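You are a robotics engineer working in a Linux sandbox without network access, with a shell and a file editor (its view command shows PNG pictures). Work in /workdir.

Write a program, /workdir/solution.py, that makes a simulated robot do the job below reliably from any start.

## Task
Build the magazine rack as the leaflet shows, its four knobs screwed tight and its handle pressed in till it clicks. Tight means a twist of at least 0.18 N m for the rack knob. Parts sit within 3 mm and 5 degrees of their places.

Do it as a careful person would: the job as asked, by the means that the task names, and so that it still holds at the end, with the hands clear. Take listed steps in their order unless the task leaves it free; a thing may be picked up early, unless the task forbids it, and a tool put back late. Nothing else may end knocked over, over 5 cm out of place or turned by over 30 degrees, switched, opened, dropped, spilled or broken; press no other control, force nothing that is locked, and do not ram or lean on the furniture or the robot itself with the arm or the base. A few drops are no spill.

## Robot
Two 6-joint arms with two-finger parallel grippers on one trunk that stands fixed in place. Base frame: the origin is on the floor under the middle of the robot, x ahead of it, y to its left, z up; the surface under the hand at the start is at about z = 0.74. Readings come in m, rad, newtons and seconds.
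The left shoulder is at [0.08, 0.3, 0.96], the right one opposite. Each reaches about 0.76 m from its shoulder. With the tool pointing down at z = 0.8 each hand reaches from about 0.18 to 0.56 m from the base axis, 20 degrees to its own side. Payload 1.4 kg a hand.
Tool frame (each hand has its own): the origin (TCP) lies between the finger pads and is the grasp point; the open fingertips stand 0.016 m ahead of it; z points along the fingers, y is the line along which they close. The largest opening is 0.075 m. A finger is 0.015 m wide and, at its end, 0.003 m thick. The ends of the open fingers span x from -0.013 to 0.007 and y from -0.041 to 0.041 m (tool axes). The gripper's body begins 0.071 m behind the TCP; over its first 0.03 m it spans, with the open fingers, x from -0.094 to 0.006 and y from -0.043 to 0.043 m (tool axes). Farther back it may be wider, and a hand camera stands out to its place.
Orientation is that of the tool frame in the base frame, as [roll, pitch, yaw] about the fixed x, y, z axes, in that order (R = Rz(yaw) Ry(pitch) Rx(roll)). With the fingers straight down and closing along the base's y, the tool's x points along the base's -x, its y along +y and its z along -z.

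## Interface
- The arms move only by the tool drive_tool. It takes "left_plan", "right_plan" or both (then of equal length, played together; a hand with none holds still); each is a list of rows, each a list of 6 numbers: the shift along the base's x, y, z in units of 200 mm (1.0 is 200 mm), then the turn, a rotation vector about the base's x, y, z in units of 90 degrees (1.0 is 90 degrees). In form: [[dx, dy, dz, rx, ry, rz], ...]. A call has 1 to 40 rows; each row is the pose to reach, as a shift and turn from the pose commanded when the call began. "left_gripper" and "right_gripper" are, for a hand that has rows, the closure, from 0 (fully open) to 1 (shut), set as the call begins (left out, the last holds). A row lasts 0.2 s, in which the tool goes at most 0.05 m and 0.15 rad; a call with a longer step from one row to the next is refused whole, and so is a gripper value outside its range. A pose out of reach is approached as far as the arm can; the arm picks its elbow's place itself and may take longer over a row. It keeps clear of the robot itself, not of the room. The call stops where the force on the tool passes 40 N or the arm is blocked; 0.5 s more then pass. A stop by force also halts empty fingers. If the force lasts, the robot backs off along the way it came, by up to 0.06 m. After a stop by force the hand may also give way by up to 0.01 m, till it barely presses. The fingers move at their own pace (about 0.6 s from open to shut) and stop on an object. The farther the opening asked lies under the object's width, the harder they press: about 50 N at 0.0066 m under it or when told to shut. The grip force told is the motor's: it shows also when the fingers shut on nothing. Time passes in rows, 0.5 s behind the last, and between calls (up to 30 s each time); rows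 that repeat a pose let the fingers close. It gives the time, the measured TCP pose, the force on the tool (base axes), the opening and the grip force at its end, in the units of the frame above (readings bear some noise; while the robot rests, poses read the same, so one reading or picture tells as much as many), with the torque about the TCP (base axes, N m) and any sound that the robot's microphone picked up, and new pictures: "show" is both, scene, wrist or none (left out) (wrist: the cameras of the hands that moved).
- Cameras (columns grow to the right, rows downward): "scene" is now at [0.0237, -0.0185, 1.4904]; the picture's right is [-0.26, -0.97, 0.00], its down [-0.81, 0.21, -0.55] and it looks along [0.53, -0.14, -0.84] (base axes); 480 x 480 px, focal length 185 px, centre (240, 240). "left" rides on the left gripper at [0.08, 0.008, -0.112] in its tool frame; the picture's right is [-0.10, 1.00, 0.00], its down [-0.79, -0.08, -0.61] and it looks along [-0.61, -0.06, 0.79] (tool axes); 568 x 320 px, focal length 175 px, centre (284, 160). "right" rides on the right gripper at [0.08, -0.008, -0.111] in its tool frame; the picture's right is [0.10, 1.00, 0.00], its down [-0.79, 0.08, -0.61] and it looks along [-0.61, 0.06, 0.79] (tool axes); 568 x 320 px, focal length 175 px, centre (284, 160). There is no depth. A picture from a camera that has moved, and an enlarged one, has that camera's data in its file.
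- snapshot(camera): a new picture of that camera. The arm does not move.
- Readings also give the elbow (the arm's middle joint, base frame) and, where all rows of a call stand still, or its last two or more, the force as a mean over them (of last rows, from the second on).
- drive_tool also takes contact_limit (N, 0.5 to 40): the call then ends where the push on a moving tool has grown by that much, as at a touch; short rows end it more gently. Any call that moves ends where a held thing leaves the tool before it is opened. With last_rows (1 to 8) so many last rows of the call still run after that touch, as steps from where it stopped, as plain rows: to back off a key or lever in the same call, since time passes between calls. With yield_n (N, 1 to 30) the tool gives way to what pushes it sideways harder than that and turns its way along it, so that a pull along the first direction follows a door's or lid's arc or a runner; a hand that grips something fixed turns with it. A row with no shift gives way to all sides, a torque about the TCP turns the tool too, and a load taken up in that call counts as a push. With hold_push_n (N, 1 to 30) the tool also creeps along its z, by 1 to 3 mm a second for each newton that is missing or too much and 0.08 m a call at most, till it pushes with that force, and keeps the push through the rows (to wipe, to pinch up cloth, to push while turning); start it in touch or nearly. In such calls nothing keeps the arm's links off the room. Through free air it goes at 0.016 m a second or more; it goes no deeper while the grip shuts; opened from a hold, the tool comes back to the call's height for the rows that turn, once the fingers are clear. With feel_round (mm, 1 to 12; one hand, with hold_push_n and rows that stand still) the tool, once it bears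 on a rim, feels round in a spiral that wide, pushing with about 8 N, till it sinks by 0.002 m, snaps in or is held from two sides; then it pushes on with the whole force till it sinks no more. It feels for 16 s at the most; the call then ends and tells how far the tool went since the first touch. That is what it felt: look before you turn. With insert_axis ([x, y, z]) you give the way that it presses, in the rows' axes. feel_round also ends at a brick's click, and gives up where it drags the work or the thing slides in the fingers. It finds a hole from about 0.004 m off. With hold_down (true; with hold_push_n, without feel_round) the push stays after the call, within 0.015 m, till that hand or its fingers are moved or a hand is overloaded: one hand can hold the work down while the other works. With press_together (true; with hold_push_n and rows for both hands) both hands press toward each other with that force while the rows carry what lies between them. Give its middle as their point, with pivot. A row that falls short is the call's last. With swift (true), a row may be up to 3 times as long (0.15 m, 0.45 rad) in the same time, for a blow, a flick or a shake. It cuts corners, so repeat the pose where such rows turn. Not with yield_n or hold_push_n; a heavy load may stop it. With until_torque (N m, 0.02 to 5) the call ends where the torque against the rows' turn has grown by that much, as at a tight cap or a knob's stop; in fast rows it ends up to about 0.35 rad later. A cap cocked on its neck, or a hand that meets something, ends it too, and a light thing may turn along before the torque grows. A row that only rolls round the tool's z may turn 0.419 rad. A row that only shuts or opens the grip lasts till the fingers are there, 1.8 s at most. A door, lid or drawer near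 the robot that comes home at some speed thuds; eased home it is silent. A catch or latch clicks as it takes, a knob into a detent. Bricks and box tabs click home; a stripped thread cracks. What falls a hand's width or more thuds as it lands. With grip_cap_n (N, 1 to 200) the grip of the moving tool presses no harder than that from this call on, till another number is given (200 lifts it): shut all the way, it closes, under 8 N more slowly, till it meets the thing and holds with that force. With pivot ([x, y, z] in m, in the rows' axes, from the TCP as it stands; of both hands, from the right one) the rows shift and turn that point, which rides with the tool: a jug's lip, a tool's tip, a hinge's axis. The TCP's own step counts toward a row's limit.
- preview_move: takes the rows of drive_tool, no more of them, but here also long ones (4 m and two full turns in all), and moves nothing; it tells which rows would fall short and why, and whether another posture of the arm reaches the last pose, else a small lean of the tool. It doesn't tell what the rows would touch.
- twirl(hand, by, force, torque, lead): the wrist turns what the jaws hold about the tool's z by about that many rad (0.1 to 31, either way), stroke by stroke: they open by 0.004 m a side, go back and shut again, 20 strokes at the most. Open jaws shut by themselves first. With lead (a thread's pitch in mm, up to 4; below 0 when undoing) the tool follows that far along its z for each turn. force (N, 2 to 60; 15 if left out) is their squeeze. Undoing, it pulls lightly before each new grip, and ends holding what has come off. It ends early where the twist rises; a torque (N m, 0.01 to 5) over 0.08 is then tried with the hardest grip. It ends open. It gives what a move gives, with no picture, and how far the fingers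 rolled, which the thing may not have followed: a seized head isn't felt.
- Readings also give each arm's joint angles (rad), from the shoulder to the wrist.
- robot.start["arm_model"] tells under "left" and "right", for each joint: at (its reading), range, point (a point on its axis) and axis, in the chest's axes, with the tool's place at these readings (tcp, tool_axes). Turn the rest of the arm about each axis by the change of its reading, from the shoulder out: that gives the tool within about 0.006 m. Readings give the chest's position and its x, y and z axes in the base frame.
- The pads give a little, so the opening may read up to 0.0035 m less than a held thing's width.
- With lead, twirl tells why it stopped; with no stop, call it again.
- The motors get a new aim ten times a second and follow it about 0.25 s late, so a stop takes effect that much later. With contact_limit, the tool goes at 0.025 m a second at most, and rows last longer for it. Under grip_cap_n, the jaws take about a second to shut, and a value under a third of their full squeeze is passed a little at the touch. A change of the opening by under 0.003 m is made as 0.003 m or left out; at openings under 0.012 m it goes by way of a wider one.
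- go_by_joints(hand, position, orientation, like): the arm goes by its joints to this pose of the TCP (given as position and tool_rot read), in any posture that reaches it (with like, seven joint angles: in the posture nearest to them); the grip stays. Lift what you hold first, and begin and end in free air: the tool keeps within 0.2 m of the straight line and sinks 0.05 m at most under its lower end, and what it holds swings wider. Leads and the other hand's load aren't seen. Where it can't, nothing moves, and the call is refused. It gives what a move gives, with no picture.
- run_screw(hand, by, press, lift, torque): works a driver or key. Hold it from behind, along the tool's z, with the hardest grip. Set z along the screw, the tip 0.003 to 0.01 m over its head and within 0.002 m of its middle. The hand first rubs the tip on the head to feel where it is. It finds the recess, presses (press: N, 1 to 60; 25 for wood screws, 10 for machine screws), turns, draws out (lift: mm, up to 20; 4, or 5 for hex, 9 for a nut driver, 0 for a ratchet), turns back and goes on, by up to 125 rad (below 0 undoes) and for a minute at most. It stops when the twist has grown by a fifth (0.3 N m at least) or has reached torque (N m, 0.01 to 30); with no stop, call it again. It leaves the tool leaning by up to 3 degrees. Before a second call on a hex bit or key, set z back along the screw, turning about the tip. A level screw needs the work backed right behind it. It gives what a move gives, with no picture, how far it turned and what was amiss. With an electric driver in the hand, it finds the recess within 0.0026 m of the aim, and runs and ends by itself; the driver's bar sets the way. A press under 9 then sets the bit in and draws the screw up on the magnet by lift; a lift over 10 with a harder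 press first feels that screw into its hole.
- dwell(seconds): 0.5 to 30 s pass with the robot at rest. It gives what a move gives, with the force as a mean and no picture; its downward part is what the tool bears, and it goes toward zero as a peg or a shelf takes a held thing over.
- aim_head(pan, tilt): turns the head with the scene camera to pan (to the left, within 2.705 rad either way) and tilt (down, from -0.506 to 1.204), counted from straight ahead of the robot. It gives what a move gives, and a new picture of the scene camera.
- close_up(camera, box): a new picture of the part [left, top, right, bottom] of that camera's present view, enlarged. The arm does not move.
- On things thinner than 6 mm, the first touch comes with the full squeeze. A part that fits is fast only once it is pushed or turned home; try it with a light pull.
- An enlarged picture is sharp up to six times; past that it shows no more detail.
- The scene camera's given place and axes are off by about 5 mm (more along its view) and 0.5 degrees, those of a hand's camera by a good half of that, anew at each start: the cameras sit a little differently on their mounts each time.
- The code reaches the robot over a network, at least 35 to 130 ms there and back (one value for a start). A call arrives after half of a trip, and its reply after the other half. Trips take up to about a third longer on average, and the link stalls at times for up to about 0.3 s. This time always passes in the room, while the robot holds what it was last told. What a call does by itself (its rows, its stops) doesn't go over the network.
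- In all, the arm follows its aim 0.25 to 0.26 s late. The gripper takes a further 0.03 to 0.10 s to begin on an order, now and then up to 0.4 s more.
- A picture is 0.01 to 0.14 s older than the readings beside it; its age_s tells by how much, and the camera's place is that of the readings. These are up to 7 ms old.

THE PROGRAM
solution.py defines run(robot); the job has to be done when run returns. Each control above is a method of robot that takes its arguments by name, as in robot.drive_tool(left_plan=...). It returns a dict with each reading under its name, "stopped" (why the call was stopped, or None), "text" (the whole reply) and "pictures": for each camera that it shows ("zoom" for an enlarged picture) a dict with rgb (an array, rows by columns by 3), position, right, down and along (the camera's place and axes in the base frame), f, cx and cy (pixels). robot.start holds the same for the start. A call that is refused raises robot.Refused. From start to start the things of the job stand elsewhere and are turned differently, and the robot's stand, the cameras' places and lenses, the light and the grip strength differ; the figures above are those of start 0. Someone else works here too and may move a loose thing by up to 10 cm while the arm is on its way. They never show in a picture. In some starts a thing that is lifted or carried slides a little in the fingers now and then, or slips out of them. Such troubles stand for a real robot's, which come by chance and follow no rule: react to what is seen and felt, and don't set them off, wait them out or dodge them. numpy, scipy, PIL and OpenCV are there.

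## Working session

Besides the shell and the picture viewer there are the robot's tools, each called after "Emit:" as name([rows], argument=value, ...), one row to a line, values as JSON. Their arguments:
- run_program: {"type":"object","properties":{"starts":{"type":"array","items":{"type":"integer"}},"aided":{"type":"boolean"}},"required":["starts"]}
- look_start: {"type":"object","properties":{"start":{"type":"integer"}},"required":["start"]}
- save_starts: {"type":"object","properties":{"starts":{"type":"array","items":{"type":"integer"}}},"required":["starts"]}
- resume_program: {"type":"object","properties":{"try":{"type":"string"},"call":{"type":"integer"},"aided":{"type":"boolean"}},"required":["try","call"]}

Start 0 reads:
clock: 0.0
left_position: [0.4, 0.2998, 0.8853]
left_tool_rot: [-3.136, 0.005, 3.136]
left_wrist_force: [-1.5, -0.3, -0.2]
left_wrist_torque: [-0.01, -0.01, -0.01]
left_width: 0.0751
left_gripper_force: 0.0
left_joint angles: [0.0, 0.471, 0.0, 1.618, 1.047, 1.566, -0.005]
left_elbow: [0.2001, 0.3001, 1.195]
right_position: [0.3992, -0.2995, 0.8847]
right_tool_rot: [3.136, 0.003, -3.139]
right_wrist_force: [-0.7, 0.1, -1.1]
right_wrist_torque: [-0.07, -0.01, 0.01]
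right_width: 0.0751
right_gripper_force: 0.0
right_joint angles: [-0.002, 0.471, 0.0, 1.62, 1.045, 1.566, -0.003]
right_elbow: [0.1998, -0.2999, 1.195]
chest position: [0.0, 0.0001, 0.9599]
chest axes: [[1.0, 0.0, 0.0], [0.0, 1.0, 0.0], [0.0, 0.0, 1.0]]
head pan, tilt: [-0.26, 0.991]
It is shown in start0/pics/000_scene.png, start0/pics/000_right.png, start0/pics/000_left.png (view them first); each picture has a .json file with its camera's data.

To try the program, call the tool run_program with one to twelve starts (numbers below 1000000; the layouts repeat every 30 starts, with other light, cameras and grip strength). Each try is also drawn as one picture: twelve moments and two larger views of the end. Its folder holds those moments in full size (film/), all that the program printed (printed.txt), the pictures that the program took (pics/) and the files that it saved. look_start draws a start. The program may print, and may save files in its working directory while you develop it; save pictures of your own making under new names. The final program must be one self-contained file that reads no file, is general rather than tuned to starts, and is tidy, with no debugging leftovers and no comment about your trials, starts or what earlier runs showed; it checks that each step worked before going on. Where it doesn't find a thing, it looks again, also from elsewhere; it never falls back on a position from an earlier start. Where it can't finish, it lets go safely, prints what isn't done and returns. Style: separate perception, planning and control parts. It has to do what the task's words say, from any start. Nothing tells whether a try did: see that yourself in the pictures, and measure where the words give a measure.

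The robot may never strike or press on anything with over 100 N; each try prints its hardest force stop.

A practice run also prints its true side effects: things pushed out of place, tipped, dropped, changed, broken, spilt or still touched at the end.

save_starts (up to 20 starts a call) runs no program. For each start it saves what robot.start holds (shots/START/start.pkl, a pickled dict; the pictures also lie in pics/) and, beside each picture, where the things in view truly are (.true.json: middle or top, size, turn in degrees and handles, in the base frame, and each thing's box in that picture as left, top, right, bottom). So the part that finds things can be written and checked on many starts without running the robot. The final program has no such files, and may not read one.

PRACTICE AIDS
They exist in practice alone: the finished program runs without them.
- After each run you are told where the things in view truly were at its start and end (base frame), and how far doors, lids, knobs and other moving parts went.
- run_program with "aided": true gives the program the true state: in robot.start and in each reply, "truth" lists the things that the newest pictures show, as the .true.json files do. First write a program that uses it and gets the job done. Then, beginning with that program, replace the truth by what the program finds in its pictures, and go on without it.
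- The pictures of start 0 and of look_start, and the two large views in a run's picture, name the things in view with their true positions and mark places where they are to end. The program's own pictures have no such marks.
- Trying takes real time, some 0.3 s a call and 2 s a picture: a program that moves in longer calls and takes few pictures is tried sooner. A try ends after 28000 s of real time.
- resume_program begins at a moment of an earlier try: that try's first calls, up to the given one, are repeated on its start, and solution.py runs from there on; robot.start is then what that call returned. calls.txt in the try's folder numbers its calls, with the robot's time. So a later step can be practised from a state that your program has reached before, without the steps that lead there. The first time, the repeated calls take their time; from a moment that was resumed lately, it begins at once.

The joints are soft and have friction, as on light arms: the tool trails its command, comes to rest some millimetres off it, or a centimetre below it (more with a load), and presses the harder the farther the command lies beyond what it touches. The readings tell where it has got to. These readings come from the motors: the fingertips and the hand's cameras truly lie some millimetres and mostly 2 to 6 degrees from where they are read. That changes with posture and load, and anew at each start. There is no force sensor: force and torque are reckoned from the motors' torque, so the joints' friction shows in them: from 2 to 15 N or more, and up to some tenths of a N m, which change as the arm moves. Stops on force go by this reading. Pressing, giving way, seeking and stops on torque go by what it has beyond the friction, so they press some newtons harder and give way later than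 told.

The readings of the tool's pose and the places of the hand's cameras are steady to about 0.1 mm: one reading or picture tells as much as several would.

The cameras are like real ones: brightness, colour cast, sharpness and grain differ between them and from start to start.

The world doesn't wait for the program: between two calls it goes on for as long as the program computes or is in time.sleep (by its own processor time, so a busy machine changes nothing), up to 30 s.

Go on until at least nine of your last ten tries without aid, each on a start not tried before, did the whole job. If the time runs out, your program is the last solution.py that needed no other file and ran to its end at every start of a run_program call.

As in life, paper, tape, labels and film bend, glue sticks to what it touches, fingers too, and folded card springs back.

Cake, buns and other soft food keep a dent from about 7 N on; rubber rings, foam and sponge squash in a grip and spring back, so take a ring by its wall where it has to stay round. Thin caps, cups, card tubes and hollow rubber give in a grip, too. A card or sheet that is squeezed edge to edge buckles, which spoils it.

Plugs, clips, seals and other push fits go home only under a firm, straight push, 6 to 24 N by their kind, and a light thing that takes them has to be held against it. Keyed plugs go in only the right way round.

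```bash
cd /workdir && ls -laR . | head -50 && cat start0/pics/*.json; nproc; free -g; python3 -c "import cv2, scipy, numpy, sys; print(cv2.__version__, scipy.__version__, numpy.__version__, sys.version)"
```

```text
.:
total 16
drwxr-xr-x  4 agent agent 4096 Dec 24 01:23 .
drwxr-xr-x 22 root  root  4096 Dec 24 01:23 ..
drwxr-xr-x  2 agent agent 4096 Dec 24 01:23 pics
drwxr-xr-x  3 agent agent 4096 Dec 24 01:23 start0

./pics:
total 8
drwxr-xr-x 2 agent agent 4096 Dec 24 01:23 .
drwxr-xr-x 4 agent agent 4096 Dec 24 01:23 ..

./start0:
total 12
drwxr-xr-x 3 agent agent 4096 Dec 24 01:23 .
drwxr-xr-x 4 agent agent 4096 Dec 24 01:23 ..
drwxr-xr-x 2 agent agent 4096 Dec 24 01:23 pics

./start0/pics:
total 888
drwxr-xr-x 2 agent agent   4096 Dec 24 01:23 .
drwxr-xr-x 3 agent agent   4096 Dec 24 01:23 ..
-rw-r--r-- 1 agent agent    199 Jan  1  1970 000_left.json
-rw-r--r-- 1 agent agent 297681 Jan  1  1970 000_left.png
-rw-r--r-- 1 agent agent    198 Jan  1  1970 000_right.json
-rw-r--r-- 1 agent agent 244388 Jan  1  1970 000_right.png
-rw-r--r-- 1 agent agent    200 Jan  1  1970 000_scene.json
-rw-r--r-- 1 agent agent 342151 Jan  1  1970 000_scene.png
{"position": [0.319, 0.3089, 0.9958], "right": [0.1015, 0.9948, -0.0054], "down": [0.7829, -0.0765, 0.6175], "along": [0.6139, -0.0669, -0.7865], "f": 174.7, "cx": 284.0, "cy": 160.0, "age_s": 0.025}{"position": [0.3191, -0.3083, 0.9966], "right": [-0.1014, 0.9949, 0.0044], "down": [0.7839, 0.0772, 0.6161], "along": [0.6125, 0.066, -0.7877], "f": 174.7, "cx": 284.0, "cy": 160.0, "age_s": 0.038}{"position": [0.0237, -0.0185, 1.4904], "right": [-0.2563, -0.9666, 0.0], "down": [-0.8088, 0.2145, -0.5476], "along": [0.5293, -0.1403, -0.8368], "f": 185.3, "cx": 240.0, "cy": 240.0, "age_s": 0.044}2
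               total        used        free      shared  buff/cache   available
Mem:               3           0           3           0           0           3
Swap:              0           0           0
4.12.0 1.16.1 2.3.5 3.13.15 (main, Aug  5 2026, 12:25:43) [GCC 15.3.0]
```

View /workdir/start0/pics/000_scene.png

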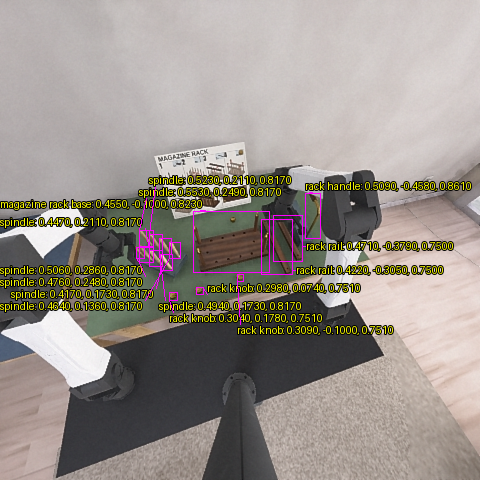

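View /workdir/start0/pics/000_right.png

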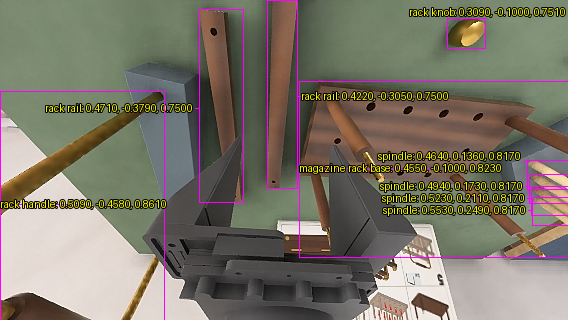

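View /workdir/start0/pics/000_left.png

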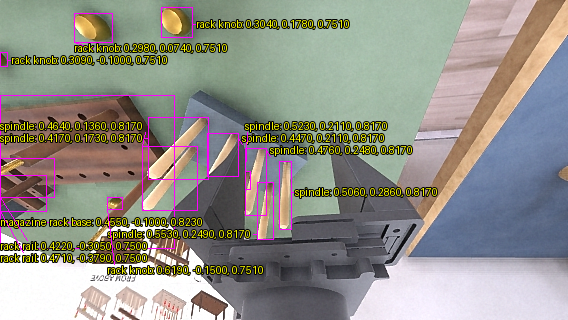

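Emit:
save_starts(starts=[0,1,2,3,4,5,6,7,8,9,10,11,12,13,14,15,16,17,18,19])

```text
shots/0: start.pkl, pics/000_scene.true.json, pics/000_right.true.json, pics/000_left.true.json
shots/1: start.pkl, pics/000_scene.true.json, pics/000_right.true.json, pics/000_left.true.json
shots/2: start.pkl, pics/000_scene.true.json, pics/000_right.true.json, pics/000_left.true.json
shots/3: start.pkl, pics/000_scene.true.json, pics/000_right.true.json, pics/000_left.true.json
shots/4: start.pkl, pics/000_scene.true.json, pics/000_right.true.json, pics/000_left.true.json
shots/5: start.pkl, pics/000_scene.true.json, pics/000_right.true.json, pics/000_left.true.json
shots/6: start.pkl, pics/000_scene.true.json, pics/000_right.true.json, pics/000_left.true.json
shots/7: start.pkl, pics/000_scene.true.json, pics/000_right.true.json, pics/000_left.true.json
shots/8: start.pkl, pics/000_scene.true.json, pics/000_right.true.json, pics/000_left.true.json
shots/9: start.pkl, pics/000_scene.true.json, pics/000_right.true.json, pics/000_left.true.json
shots/10: start.pkl, pics/000_scene.true.json, pics/000_right.true.json, pics/000_left.true.json
shots/11: start.pkl, pics/000_scene.true.json, pics/000_right.true.json, pics/000_left.true.json
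shots/12: start.pkl, pics/000_scene.true.json, pics/000_right.true.json, pics/000_left.true.json
shots/13: start.pkl, pics/000_scene.true.json, pics/000_right.true.json, pics/000_left.true.json
shots/14: start.pkl, pics/000_scene.true.json, pics/000_right.true.json, pics/000_left.true.json
shots/15: start.pkl, pics/000_scene.true.json, pics/000_right.true.json, pics/000_left.true.json
shots/16: start.pkl, pics/000_scene.true.json, pics/000_right.true.json, pics/000_left.true.json
shots/17: start.pkl, pics/000_scene.true.json, pics/000_right.true.json, pics/000_left.true.json
shots/18: start.pkl, pics/000_scene.true.json, pics/000_right.true.json, pics/000_left.true.json
shots/19: start.pkl, pics/000_scene.true.json, pics/000_right.true.json, pics/000_left.true.json
```

```bash
cd /workdir && cat > solution.py <<'EOF'
import numpy as np, pickle
def run(robot):
    s = robot.start
    print({k:v for k,v in s.items() if k not in ('pictures',)})
    r = robot.close_up(camera='scene', box=[150,135,255,225])
    print(r['text']); print({k:(v if k!='rgb' else v.shape) for k,v in r['pictures']['zoom'].items()})
    r = robot.close_up(camera='scene', box=[152,140,206,185])
    r = robot.close_up(camera='scene', box=[198,138,252,183])
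    r = robot.close_up(camera='scene', box=[160,175,214,220])
    r = robot.close_up(camera='scene', box=[200,170,254,215])
    r = robot.close_up(camera='scene', box=[185,200,275,290])
    r = robot.close_up(camera='scene', box=[250,190,340,280])
    r = robot.close_up(camera='scene', box=[125,215,215,305])
    print(r['text']); print({k:(v if k!='rgb' else v.shape) for k,v in r['pictures']['zoom'].items()})
EOF
```

```text
(no output)
```

Emit:
run_program(starts=[0], aided=true)

```text
start 0: the program ran to its end; ended at 0 s after 8 calls; force stops 0; side effects: none; picture: runs/002_start0/film.png
truly, at the start (base frame, m): magazine rack base middle [0.455, -0.1, 0.823], turned -90.0 degrees; spindle middle [0.506, 0.286, 0.817], turned -128.0 degrees; spindle middle [0.476, 0.248, 0.817], turned -128.0 degrees; spindle middle [0.447, 0.211, 0.817], turned -128.0 degrees; spindle middle [0.417, 0.173, 0.817], turned -128.0 degrees; spindle middle [0.553, 0.249, 0.817], turned -128.0 degrees; spindle middle [0.523, 0.211, 0.817], turned -128.0 degrees; spindle middle [0.494, 0.173, 0.817], turned -128.0 degrees; spindle middle [0.464, 0.136, 0.817], turned -128.0 degrees; rack rail middle [0.422, -0.305, 0.75], turned 1.0 degrees; rack rail middle [0.471, -0.379, 0.75], turned 0.0 degrees; rack knob middle [0.304, 0.178, 0.751], turned 12.0 degrees; rack knob middle [0.298, 0.074, 0.751], turned 49.0 degrees; rack knob middle [0.309, -0.1, 0.751], turned 73.0 degrees; rack knob middle [0.619, -0.15, 0.751], turned -166.0 degrees; rack handle middle [0.509, -0.458, 0.861], turned -8.0 degrees
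truly, at the end (base frame, m): magazine rack base middle [0.455, -0.1, 0.823], turned -90.0 degrees; spindle middle [0.506, 0.286, 0.817], turned -128.0 degrees; spindle middle [0.476, 0.248, 0.817], turned -128.0 degrees; spindle middle [0.447, 0.211, 0.817], turned -128.0 degrees; spindle middle [0.417, 0.173, 0.817], turned -128.0 degrees; spindle middle [0.553, 0.249, 0.817], turned -128.0 degrees; spindle middle [0.523, 0.211, 0.817], turned -128.0 degrees; spindle middle [0.494, 0.173, 0.817], turned -128.0 degrees; spindle middle [0.464, 0.136, 0.817], turned -128.0 degrees; rack rail middle [0.422, -0.305, 0.75], turned 1.0 degrees; rack rail middle [0.471, -0.379, 0.75], turned 0.0 degrees; rack knob middle [0.304, 0.178, 0.751], turned 12.0 degrees; rack knob middle [0.298, 0.074, 0.751], turned 49.0 degrees; rack knob middle [0.309, -0.1, 0.751], turned 73.0 degrees; rack knob middle [0.619, -0.15, 0.751], turned -166.0 degrees; rack handle middle [0.509, -0.458, 0.861], turned -8.0 degrees
entre': [0.309, -0.1, 0.751], 'size': [0.027, 0.027, 0.022], 'yaw': 73.0, 'tilt': 0, 'foot_top_z': [0.74, 0.762]}, {'name': 'rack knob', 'centre': [0.619, -0.15, 0.751], 'size': [0.027, 0.027, 0.022], 'yaw': -166.0, 'tilt': 0, 'foot_top_z': [0.74, 0.762]}, {'name': 'rack handle', 'centre': [0.509, -0.458, 0.861], 'size': [0.232, 0.022, 0.231], 'yaw': -8.0, 'tilt': 0, 'foot_top_z': [0.746, 0.977]}], 'arm_model': {'left': {'at': [-0.00052, 0.47176, 0.0, 1.6174, 1.04667, 1.56556, -0.00593], 'range': [[-2.58309, 3.01942], [-1.53589, 2.05949], [0.0, 0.0], [0.03491, 3.05433], [-1.53589, 1.53589], [0.03491, 3.10669], [-2.05949, 2.05949]], 'point': [[0.06, 0.3, -0.0409], [0.08, 0.3, 0.0], [0.08, 0.3, 0.0], [0.2, 0.3001, 0.2352], [0.4425, 0.3002, 0.1659], [0.4824, 0.3002, 0.0921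], [0.4431, 0.3, 0.0566]], 'axis': [[0.0, 0.0, -1.0], [-0.0005, 1.0, 0.0], [0.0, 0.0, 0.0], [-0.0005, 1.0, 0.0], [-0.0005, 1.0, 0.0], [1.0, 0.0005, 0.0057], [-0.0057, 0.0053, 1.0]], 'slides': [False, False, False, False, False, False, False], 'tcp': [0.3999, 0.2996, -0.0747], 'tool_axes': [[-1.0, 0.0054, -0.0057], [0.0054, 1.0, -0.0053], [0.0057, -0.0053, -1.0]]}, 'right': {'at': [-0.00105, 0.47211, 0.0, 1.62036, 1.04493, 1.56539, -0.00349], 'range': [[-2.58309, 3.01942], [-1.53589, 2.05949], [0.0, 0.0], [0.03491, 3.05433], [-1.53589, 1.53589], [0.03491, 3.10669], [-2.05949, 2.05949]], 'point': [[0.06, -0.3, -0.0409], [0.08, -0.3, 0.0], [0.08, -0.3, 0.0], [0.2, -0.3001, 0.2351], [0.4424, -0.3004, 0.1651], [0.4822, -0.3005, 0.0912], [0.4428, -0.3002, 0.0558]], 'axis': [[0.0, 0.0, 1.0], [0.0011, 1.0, 0.0], [0.0, 0.0, 0.0], [0.0011, 1.0, 0.0], [0.0011, 1.0, 0.0], [-1.0, 0.0011, -0.0041], [0.0041, 0.0053, -1.0]], 'slides': [False, False, False, False, False, False, False], 'tcp': [0.3993, -0.2996, -0.0754], 'tool_axes': [[-1.0, -0.0024, -0.0041], [-0.0024, 1.0, 0.0053], [0.0041, 0.0053, -1.0]]}}}
4.57 times; it has an f, cx and cy of its own
{'position': array([ 0.0237, -0.0185,  1.4904]), 'right': array([-0.2563, -0.9666,  0.    ]), 'down': array([-0.8088,  0.2145, -0.5476]), 'along': array([ 0.5293, -0.1403, -0.8368]), 'f': 847.2, 'cx': 411.4, 'cy': 514.3, 'age_s': 0.027, 'rgb': (480, 480, 3)}
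5.33 times; it has an f, cx and cy of its own
{'position': array([ 0.0237, -0.0185,  1.4904]), 'right': array([-0.2563, -0.9666,  0.    ]), 'down': array([-0.8088,  0.2145, -0.5476]), 'along': array([ 0.5293, -0.1403, -0.8368]), 'f': 988.4, 'cx': 613.3, 'cy': 133.3, 'age_s': 0.037, 'rgb': (480, 480, 3)}
```

```bash
cd /workdir && ls -R runs | head -50; cat runs/002_start0/printed.txt | head -c 7000; echo; cat runs/002_start0/calls.txt; cat shots/0/pics/000_scene.true.json | head -c 3000
```

```text
runs:
002_start0

runs/002_start0:
calls.txt
film
film.png
pics
printed.txt
solution.py

runs/002_start0/film:
00_0s.png
01_0s.png
02_0s.png
03_0s.png
04_0s.png
05_0s.png
06_0s.png
07_0s.png
08_0s.png
09_0s.png
10_0s.png
11_0s.png

runs/002_start0/pics:
000_left.json
000_left.png
000_right.json
000_right.png
000_scene.json
000_scene.png
001_zoom.json
001_zoom.png
002_zoom.json
002_zoom.png
003_zoom.json
003_zoom.png
004_zoom.json
004_zoom.png
005_zoom.json
005_zoom.png
006_zoom.json
006_zoom.png
007_zoom.json
007_zoom.png
008_zoom.json
008_zoom.png
{'stopped': None, 'text': 'clock: 0.0\nleft_position: [0.4, 0.2998, 0.8853]\nleft_tool_rot: [-3.136, 0.005, 3.136]\nleft_wrist_force: [-1.5, -0.3, -0.2]\nleft_wrist_torque: [-0.01, -0.01, -0.01]\nleft_width: 0.0751\nleft_gripper_force: 0.0\nleft_joint angles: [0.0, 0.471, 0.0, 1.618, 1.047, 1.566, -0.005]\nleft_elbow: [0.2001, 0.3001, 1.195]\nright_position: [0.3992, -0.2995, 0.8847]\nright_tool_rot: [3.136, 0.003, -3.139]\nright_wrist_force: [-0.7, 0.1, -1.1]\nright_wrist_torque: [-0.07, -0.01, 0.01]\nright_width: 0.0751\nright_gripper_force: 0.0\nright_joint angles: [-0.002, 0.471, 0.0, 1.62, 1.045, 1.566, -0.003]\nright_elbow: [0.1998, -0.2999, 1.195]\nchest position: [0.0, 0.0001, 0.9599]\nchest axes: [[1.0, 0.0, 0.0], [0.0, 1.0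, 0.0], [0.0, 0.0, 1.0]]\nhead pan, tilt: [-0.26, 0.991]', 'clock': 0.0, 'left_position': [0.4, 0.2998, 0.8853], 'left_tool_rot': [-3.136, 0.005, 3.136], 'left_wrist_force': [-1.5, -0.3, -0.2], 'left_wrist_torque': [-0.01, -0.01, -0.01], 'left_width': 0.0751, 'left_gripper_force': 0.0, 'left_joint angles': [0.0, 0.471, 0.0, 1.618, 1.047, 1.566, -0.005], 'left_elbow': [0.2001, 0.3001, 1.195], 'right_position': [0.3992, -0.2995, 0.8847], 'right_tool_rot': [3.136, 0.003, -3.139], 'right_wrist_force': [-0.7, 0.1, -1.1], 'right_wrist_torque': [-0.07, -0.01, 0.01], 'right_width': 0.0751, 'right_gripper_force': 0.0, 'right_joint angles': [-0.002, 0.471, 0.0, 1.62, 1.045, 1.566, -0.003], 'right_elbow': [0.1998, -0.2999, 1.195], 'chest position': [0.0, 0.0001, 0.9599], 'chest axes': [[1.0, 0.0, 0.0], [0.0, 1.0, 0.0], [0.0, 0.0, 1.0]], 'head pan, tilt': [-0.26, 0.991], 'truth': [{'name': 'magazine rack base', 'centre': [0.455, -0.1, 0.823], 'size': [0.31, 0.156, 0.166], 'yaw': -90.0, 'tilt': 0, 'foot_top_z': [0.74, 0.906]}, {'name': 'spindle', 'centre': [0.506, 0.286, 0.817], 'size': [0.012, 0.012, 0.14], 'yaw': -128.0, 'tilt': 0, 'foot_top_z': [0.747, 0.887]}, {'name': 'spindle', 'centre': [0.476, 0.248, 0.817], 'size': [0.012, 0.012, 0.14], 'yaw': -128.0, 'tilt': 0, 'foot_top_z': [0.747, 0.887]}, {'name': 'spindle', 'centre': [0.447, 0.211, 0.817], 'size': [0.012, 0.012, 0.14], 'yaw': -128.0, 'tilt': 0, 'foot_top_z': [0.747, 0.887]}, {'name': 'spindle', 'centre': [0.417, 0.173, 0.817], 'size': [0.012, 0.012, 0.14], 'yaw': -128.0, 'tilt': 0, 'foot_top_z': [0.747, 0.887]}, {'name': 'spindle', 'centre': [0.553, 0.249, 0.817], 'size': [0.012, 0.012, 0.14], 'yaw': -128.0, 'tilt': 0, 'foot_top_z': [0.747, 0.887]}, {'name': 'spindle', 'centre': [0.523, 0.211, 0.817], 'size': [0.012, 0.012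, 0.14], 'yaw': -128.0, 'tilt': 0, 'foot_top_z': [0.747, 0.887]}, {'name': 'spindle', 'centre': [0.494, 0.173, 0.817], 'size': [0.012, 0.012, 0.14], 'yaw': -128.0, 'tilt': 0, 'foot_top_z': [0.747, 0.887]}, {'name': 'spindle', 'centre': [0.464, 0.136, 0.817], 'size': [0.012, 0.012, 0.14], 'yaw': -128.0, 'tilt': 0, 'foot_top_z': [0.747, 0.887]}, {'name': 'rack rail', 'centre': [0.422, -0.305, 0.75], 'size': [0.304, 0.024, 0.02], 'yaw': 1.0, 'tilt': 0, 'foot_top_z': [0.74, 0.76]}, {'name': 'rack rail', 'centre': [0.471, -0.379, 0.75], 'size': [0.304, 0.024, 0.02], 'yaw': 0.0, 'tilt': 0, 'foot_top_z': [0.74, 0.76]}, {'name': 'rack knob', 'centre': [0.304, 0.178, 0.751], 'size': [0.027, 0.027, 0.022], 'yaw': 12.0, 'tilt': 0, 'foot_top_z': [0.74, 0.762]}, {'name': 'rack knob', 'centre': [0.298, 0.074, 0.751], 'size': [0.027, 0.027, 0.022], 'yaw': 49.0, 'tilt': 0, 'foot_top_z': [0.74, 0.762]}, {'name': 'rack knob', 'centre': [0.309, -0.1, 0.751], 'size': [0.027, 0.027, 0.022], 'yaw': 73.0, 'tilt': 0, 'foot_top_z': [0.74, 0.762]}, {'name': 'rack knob', 'centre': [0.619, -0.15, 0.751], 'size': [0.027, 0.027, 0.022], 'yaw': -166.0, 'tilt': 0, 'foot_top_z': [0.74, 0.762]}, {'name': 'rack handle', 'centre': [0.509, -0.458, 0.861], 'size': [0.232, 0.022, 0.231], 'yaw': -8.0, 'tilt': 0, 'foot_top_z': [0.746, 0.977]}], 'arm_model': {'left': {'at': [-0.00052, 0.47176, 0.0, 1.6174, 1.04667, 1.56556, -0.00593], 'range': [[-2.58309, 3.01942], [-1.53589, 2.05949], [0.0, 0.0], [0.03491, 3.05433], [-1.53589, 1.53589], [0.03491, 3.10669], [-2.05949, 2.05949]], 'point': [[0.06, 0.3, -0.0409], [0.08, 0.3, 0.0], [0.08, 0.3, 0.0], [0.2, 0.3001, 0.2352], [0.4425, 0.3002, 0.1659], [0.4824, 0.3002, 0.0921], [0.4431, 0.3, 0.0566]], 'axis': [[0.0, 0.0, -1.0], [-0.0005, 1.0, 0.0], [0.0, 0.0, 0.0], [-0.0005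, 1.0, 0.0], [-0.0005, 1.0, 0.0], [1.0, 0.0005, 0.0057], [-0.0057, 0.0053, 1.0]], 'slides': [False, False, False, False, False, False, False], 'tcp': [0.3999, 0.2996, -0.0747], 'tool_axes': [[-1.0, 0.0054, -0.0057], [0.0054, 1.0, -0.0053], [0.0057, -0.0053, -1.0]]}, 'right': {'at': [-0.00105, 0.47211, 0.0, 1.62036, 1.04493, 1.56539, -0.00349], 'range': [[-2.58309, 3.01942], [-1.53589, 2.05949], [0.0, 0.0], [0.03491, 3.05433], [-1.53589, 1.53589], [0.03491, 3.10669], [-2.05949, 2.05949]], 'point': [[0.06, -0.3, -0.0409], [0.08, -0.3, 0.0], [0.08, -0.3, 0.0], [0.2, -0.3001, 0.2351], [0.4424, -0.3004, 0.1651], [0.4822, -0.3005, 0.0912], [0.4428, -0.3002, 0.0558]], 'axis': [[0.0, 0.0, 1.0], [0.0011, 1.0, 0.0], [0.0, 0.0, 0.0], [0.0011, 1.0, 0.0], [0.0011, 1.0, 0.0], [-1.0, 0.0011, -0.0041], [0.0041, 0.0053, -1.0]], 'slides': [False, False, False, False, False, False, False], 'tcp': [0.3993, -0.2996, -0.0754], 'tool_axes': [[-1.0, -0.0024, -0.0041], [-0.0024, 1.0, 0.0053], [0.0041, 0.0053, -1.0]]}}}
4.57 times; it has an f, cx and cy of its own
{'position': array([ 0.0237, -0.0185,  1.4904]), 'right': array([-0.2563, -0.9666,  0.    ]), 'down': array([-0.8088,  0.2145, -0.5476]), 'along': array([ 0.5293, -0.1403, -0.8368]), 'f': 847.2, 'cx': 411.4, 'cy': 514.3, 'age_s': 0.027, 'rgb': (480, 480, 3)}
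5.33 times; it has an f, cx and cy of its own
{'position': array([ 0.0237, -0.0185,  1.4904]), 'right': array([-0.2563, -0.9666,  0.    ]), 'down': array([-0.8088,  0.2145, -0.5476]), 'along': array([ 0.5293, -0.1403, -0.8368]), 'f': 988.4, 'cx': 613.3, 'cy': 133.3, 'age_s': 0.037, 'rgb': (480, 480, 3)}

1 0.1 s close_up
2 0.1 s close_up
3 0.2 s close_up
4 0.2 s close_up
5 0.3 s close_up
6 0.3 s close_up
7 0.4 s close_up
8 0.5 s close_up
{"time_s": 0.0, "things": [{"name": "magazine rack base", "centre": [0.455, -0.1, 0.823], "size": [0.31, 0.156, 0.166], "yaw": -90.0, "tilt": 0, "foot_top_z": [0.74, 0.906], "box": [193, 211, 269, 272]}, {"name": "spindle", "centre": [0.506, 0.286, 0.817], "size": [0.012, 0.012, 0.14], "yaw": -128.0, "tilt": 0, "foot_top_z": [0.747, 0.887], "box": [136, 247, 144, 258]}, {"name": "spindle", "centre": [0.476, 0.248, 0.817], "size": [0.012, 0.012, 0.14], "yaw": -128.0, "tilt": 0, "foot_top_z": [0.747, 0.887], "box": [139, 246, 153, 262]}, {"name": "spindle", "centre": [0.447, 0.211, 0.817], "size": [0.012, 0.012, 0.14], "yaw": -128.0, "tilt": 0, "foot_top_z": [0.747, 0.887], "box": [149, 250, 162, 266]}, {"name": "spindle", "centre": [0.417, 0.173, 0.817], "size": [0.012, 0.012, 0.14], "yaw": -128.0, "tilt": 0, "foot_top_z": [0.747, 0.887], "box": [160, 254, 172, 270]}, {"name": "spindle", "centre": [0.553, 0.249, 0.817], "size": [0.012, 0.012, 0.14], "yaw": -128.0, "tilt": 0, "foot_top_z": [0.747, 0.887], "box": [139, 230, 153, 247]}, {"name": "spindle", "centre": [0.523, 0.211, 0.817], "size": [0.012, 0.012, 0.14], "yaw": -128.0, "tilt": 0, "foot_top_z": [0.747, 0.887], "box": [149, 234, 162, 250]}, {"name": "spindle", "centre": [0.494, 0.173, 0.817], "size": [0.012, 0.012, 0.14], "yaw": -128.0, "tilt": 0, "foot_top_z": [0.747, 0.887], "box":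 [159, 238, 171, 254]}, {"name": "spindle", "centre": [0.464, 0.136, 0.817], "size": [0.012, 0.012, 0.14], "yaw": -128.0, "tilt": 0, "foot_top_z": [0.747, 0.887], "box": [169, 242, 180, 258]}, {"name": "rack rail", "centre": [0.422, -0.305, 0.75], "size": [0.304, 0.024, 0.02], "yaw": 1.0, "tilt": 0, "foot_top_z": [0.74, 0.76], "box": [261, 219, 292, 274]}, {"name": "rack rail", "centre": [0.471, -0.379, 0.75], "size": [0.304, 0.024, 0.02], "yaw": 0.0, "tilt": 0, "foot_top_z": [0.74, 0.76], "box": [273, 215, 302, 261]}, {"name": "rack knob", "centre": [0.304, 0.178, 0.751], "size": [0.027, 0.027, 0.022], "yaw": 12.0, "tilt": 0, "foot_top_z": [0.74, 0.762], "box": [169, 292, 177, 300]}, {"name": "rack knob", "centre": [0.298, 0.074, 0.751], "size": [0.027, 0.027, 0.022], "yaw": 49.0, "tilt": 0, "foot_top_z": [0.74, 0.762], "box": [196, 287, 203, 294]}, {"name": "rack knob", "centre": [0.309, -0.1, 0.751], "size": [0.027, 0.027, 0.022], "yaw": 73.0, "tilt": 0, "foot_top_z": [0.74, 0.762], "box": [237, 274, 243, 281]}, {"name": "rack knob", "centre": [0.619, -0.15, 0.751], "size": [0.027, 0.027, 0.022], "yaw": -166.0, "tilt": 0, "foot_top_z": [0.74, 0.762]}, {"name": "rack handle", "centre": [0.509, -0.458, 0.861], "size": [0.232, 0.022, 0.231], "yaw": -8.0, "tilt": 0, "foot_top_z": [0.746, 0.977], "box": [305, 193, 320, 238]}]}
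```

```bash
cd /workdir && cat > mont.py <<'EOF'
import sys
from PIL import Image
def mont(files, out, cols=2, scale=1.0):
    ims=[Image.open(f).convert('RGB') if isinstance(f,str) else f for f in files]
    ims=[i.resize((int(i.width*scale),int(i.height*scale)),Image.LANCZOS) for i in ims]
    w=max(i.width for i in ims); h=max(i.height for i in ims)
    rows=(len(ims)+cols-1)//cols
    M=Image.new('RGB',(w*cols,h*rows))
    for k,i in enumerate(ims): M.paste(i,((k%cols)*w,(k//cols)*h))
    M.save(out)
if __name__=='__main__':
    mont(sys.argv[4:], sys.argv[1], int(sys.argv[2]), float(sys.argv[3]))
EOF
python3 mont.py pics/m1.png 2 1.3 runs/002_start0/pics/00[2-5]_zoom.png; python3 mont.py pics/m2.png 2 1.3 runs/002_start0/pics/00[1678]_zoom.png
```

```text
(no output)
```

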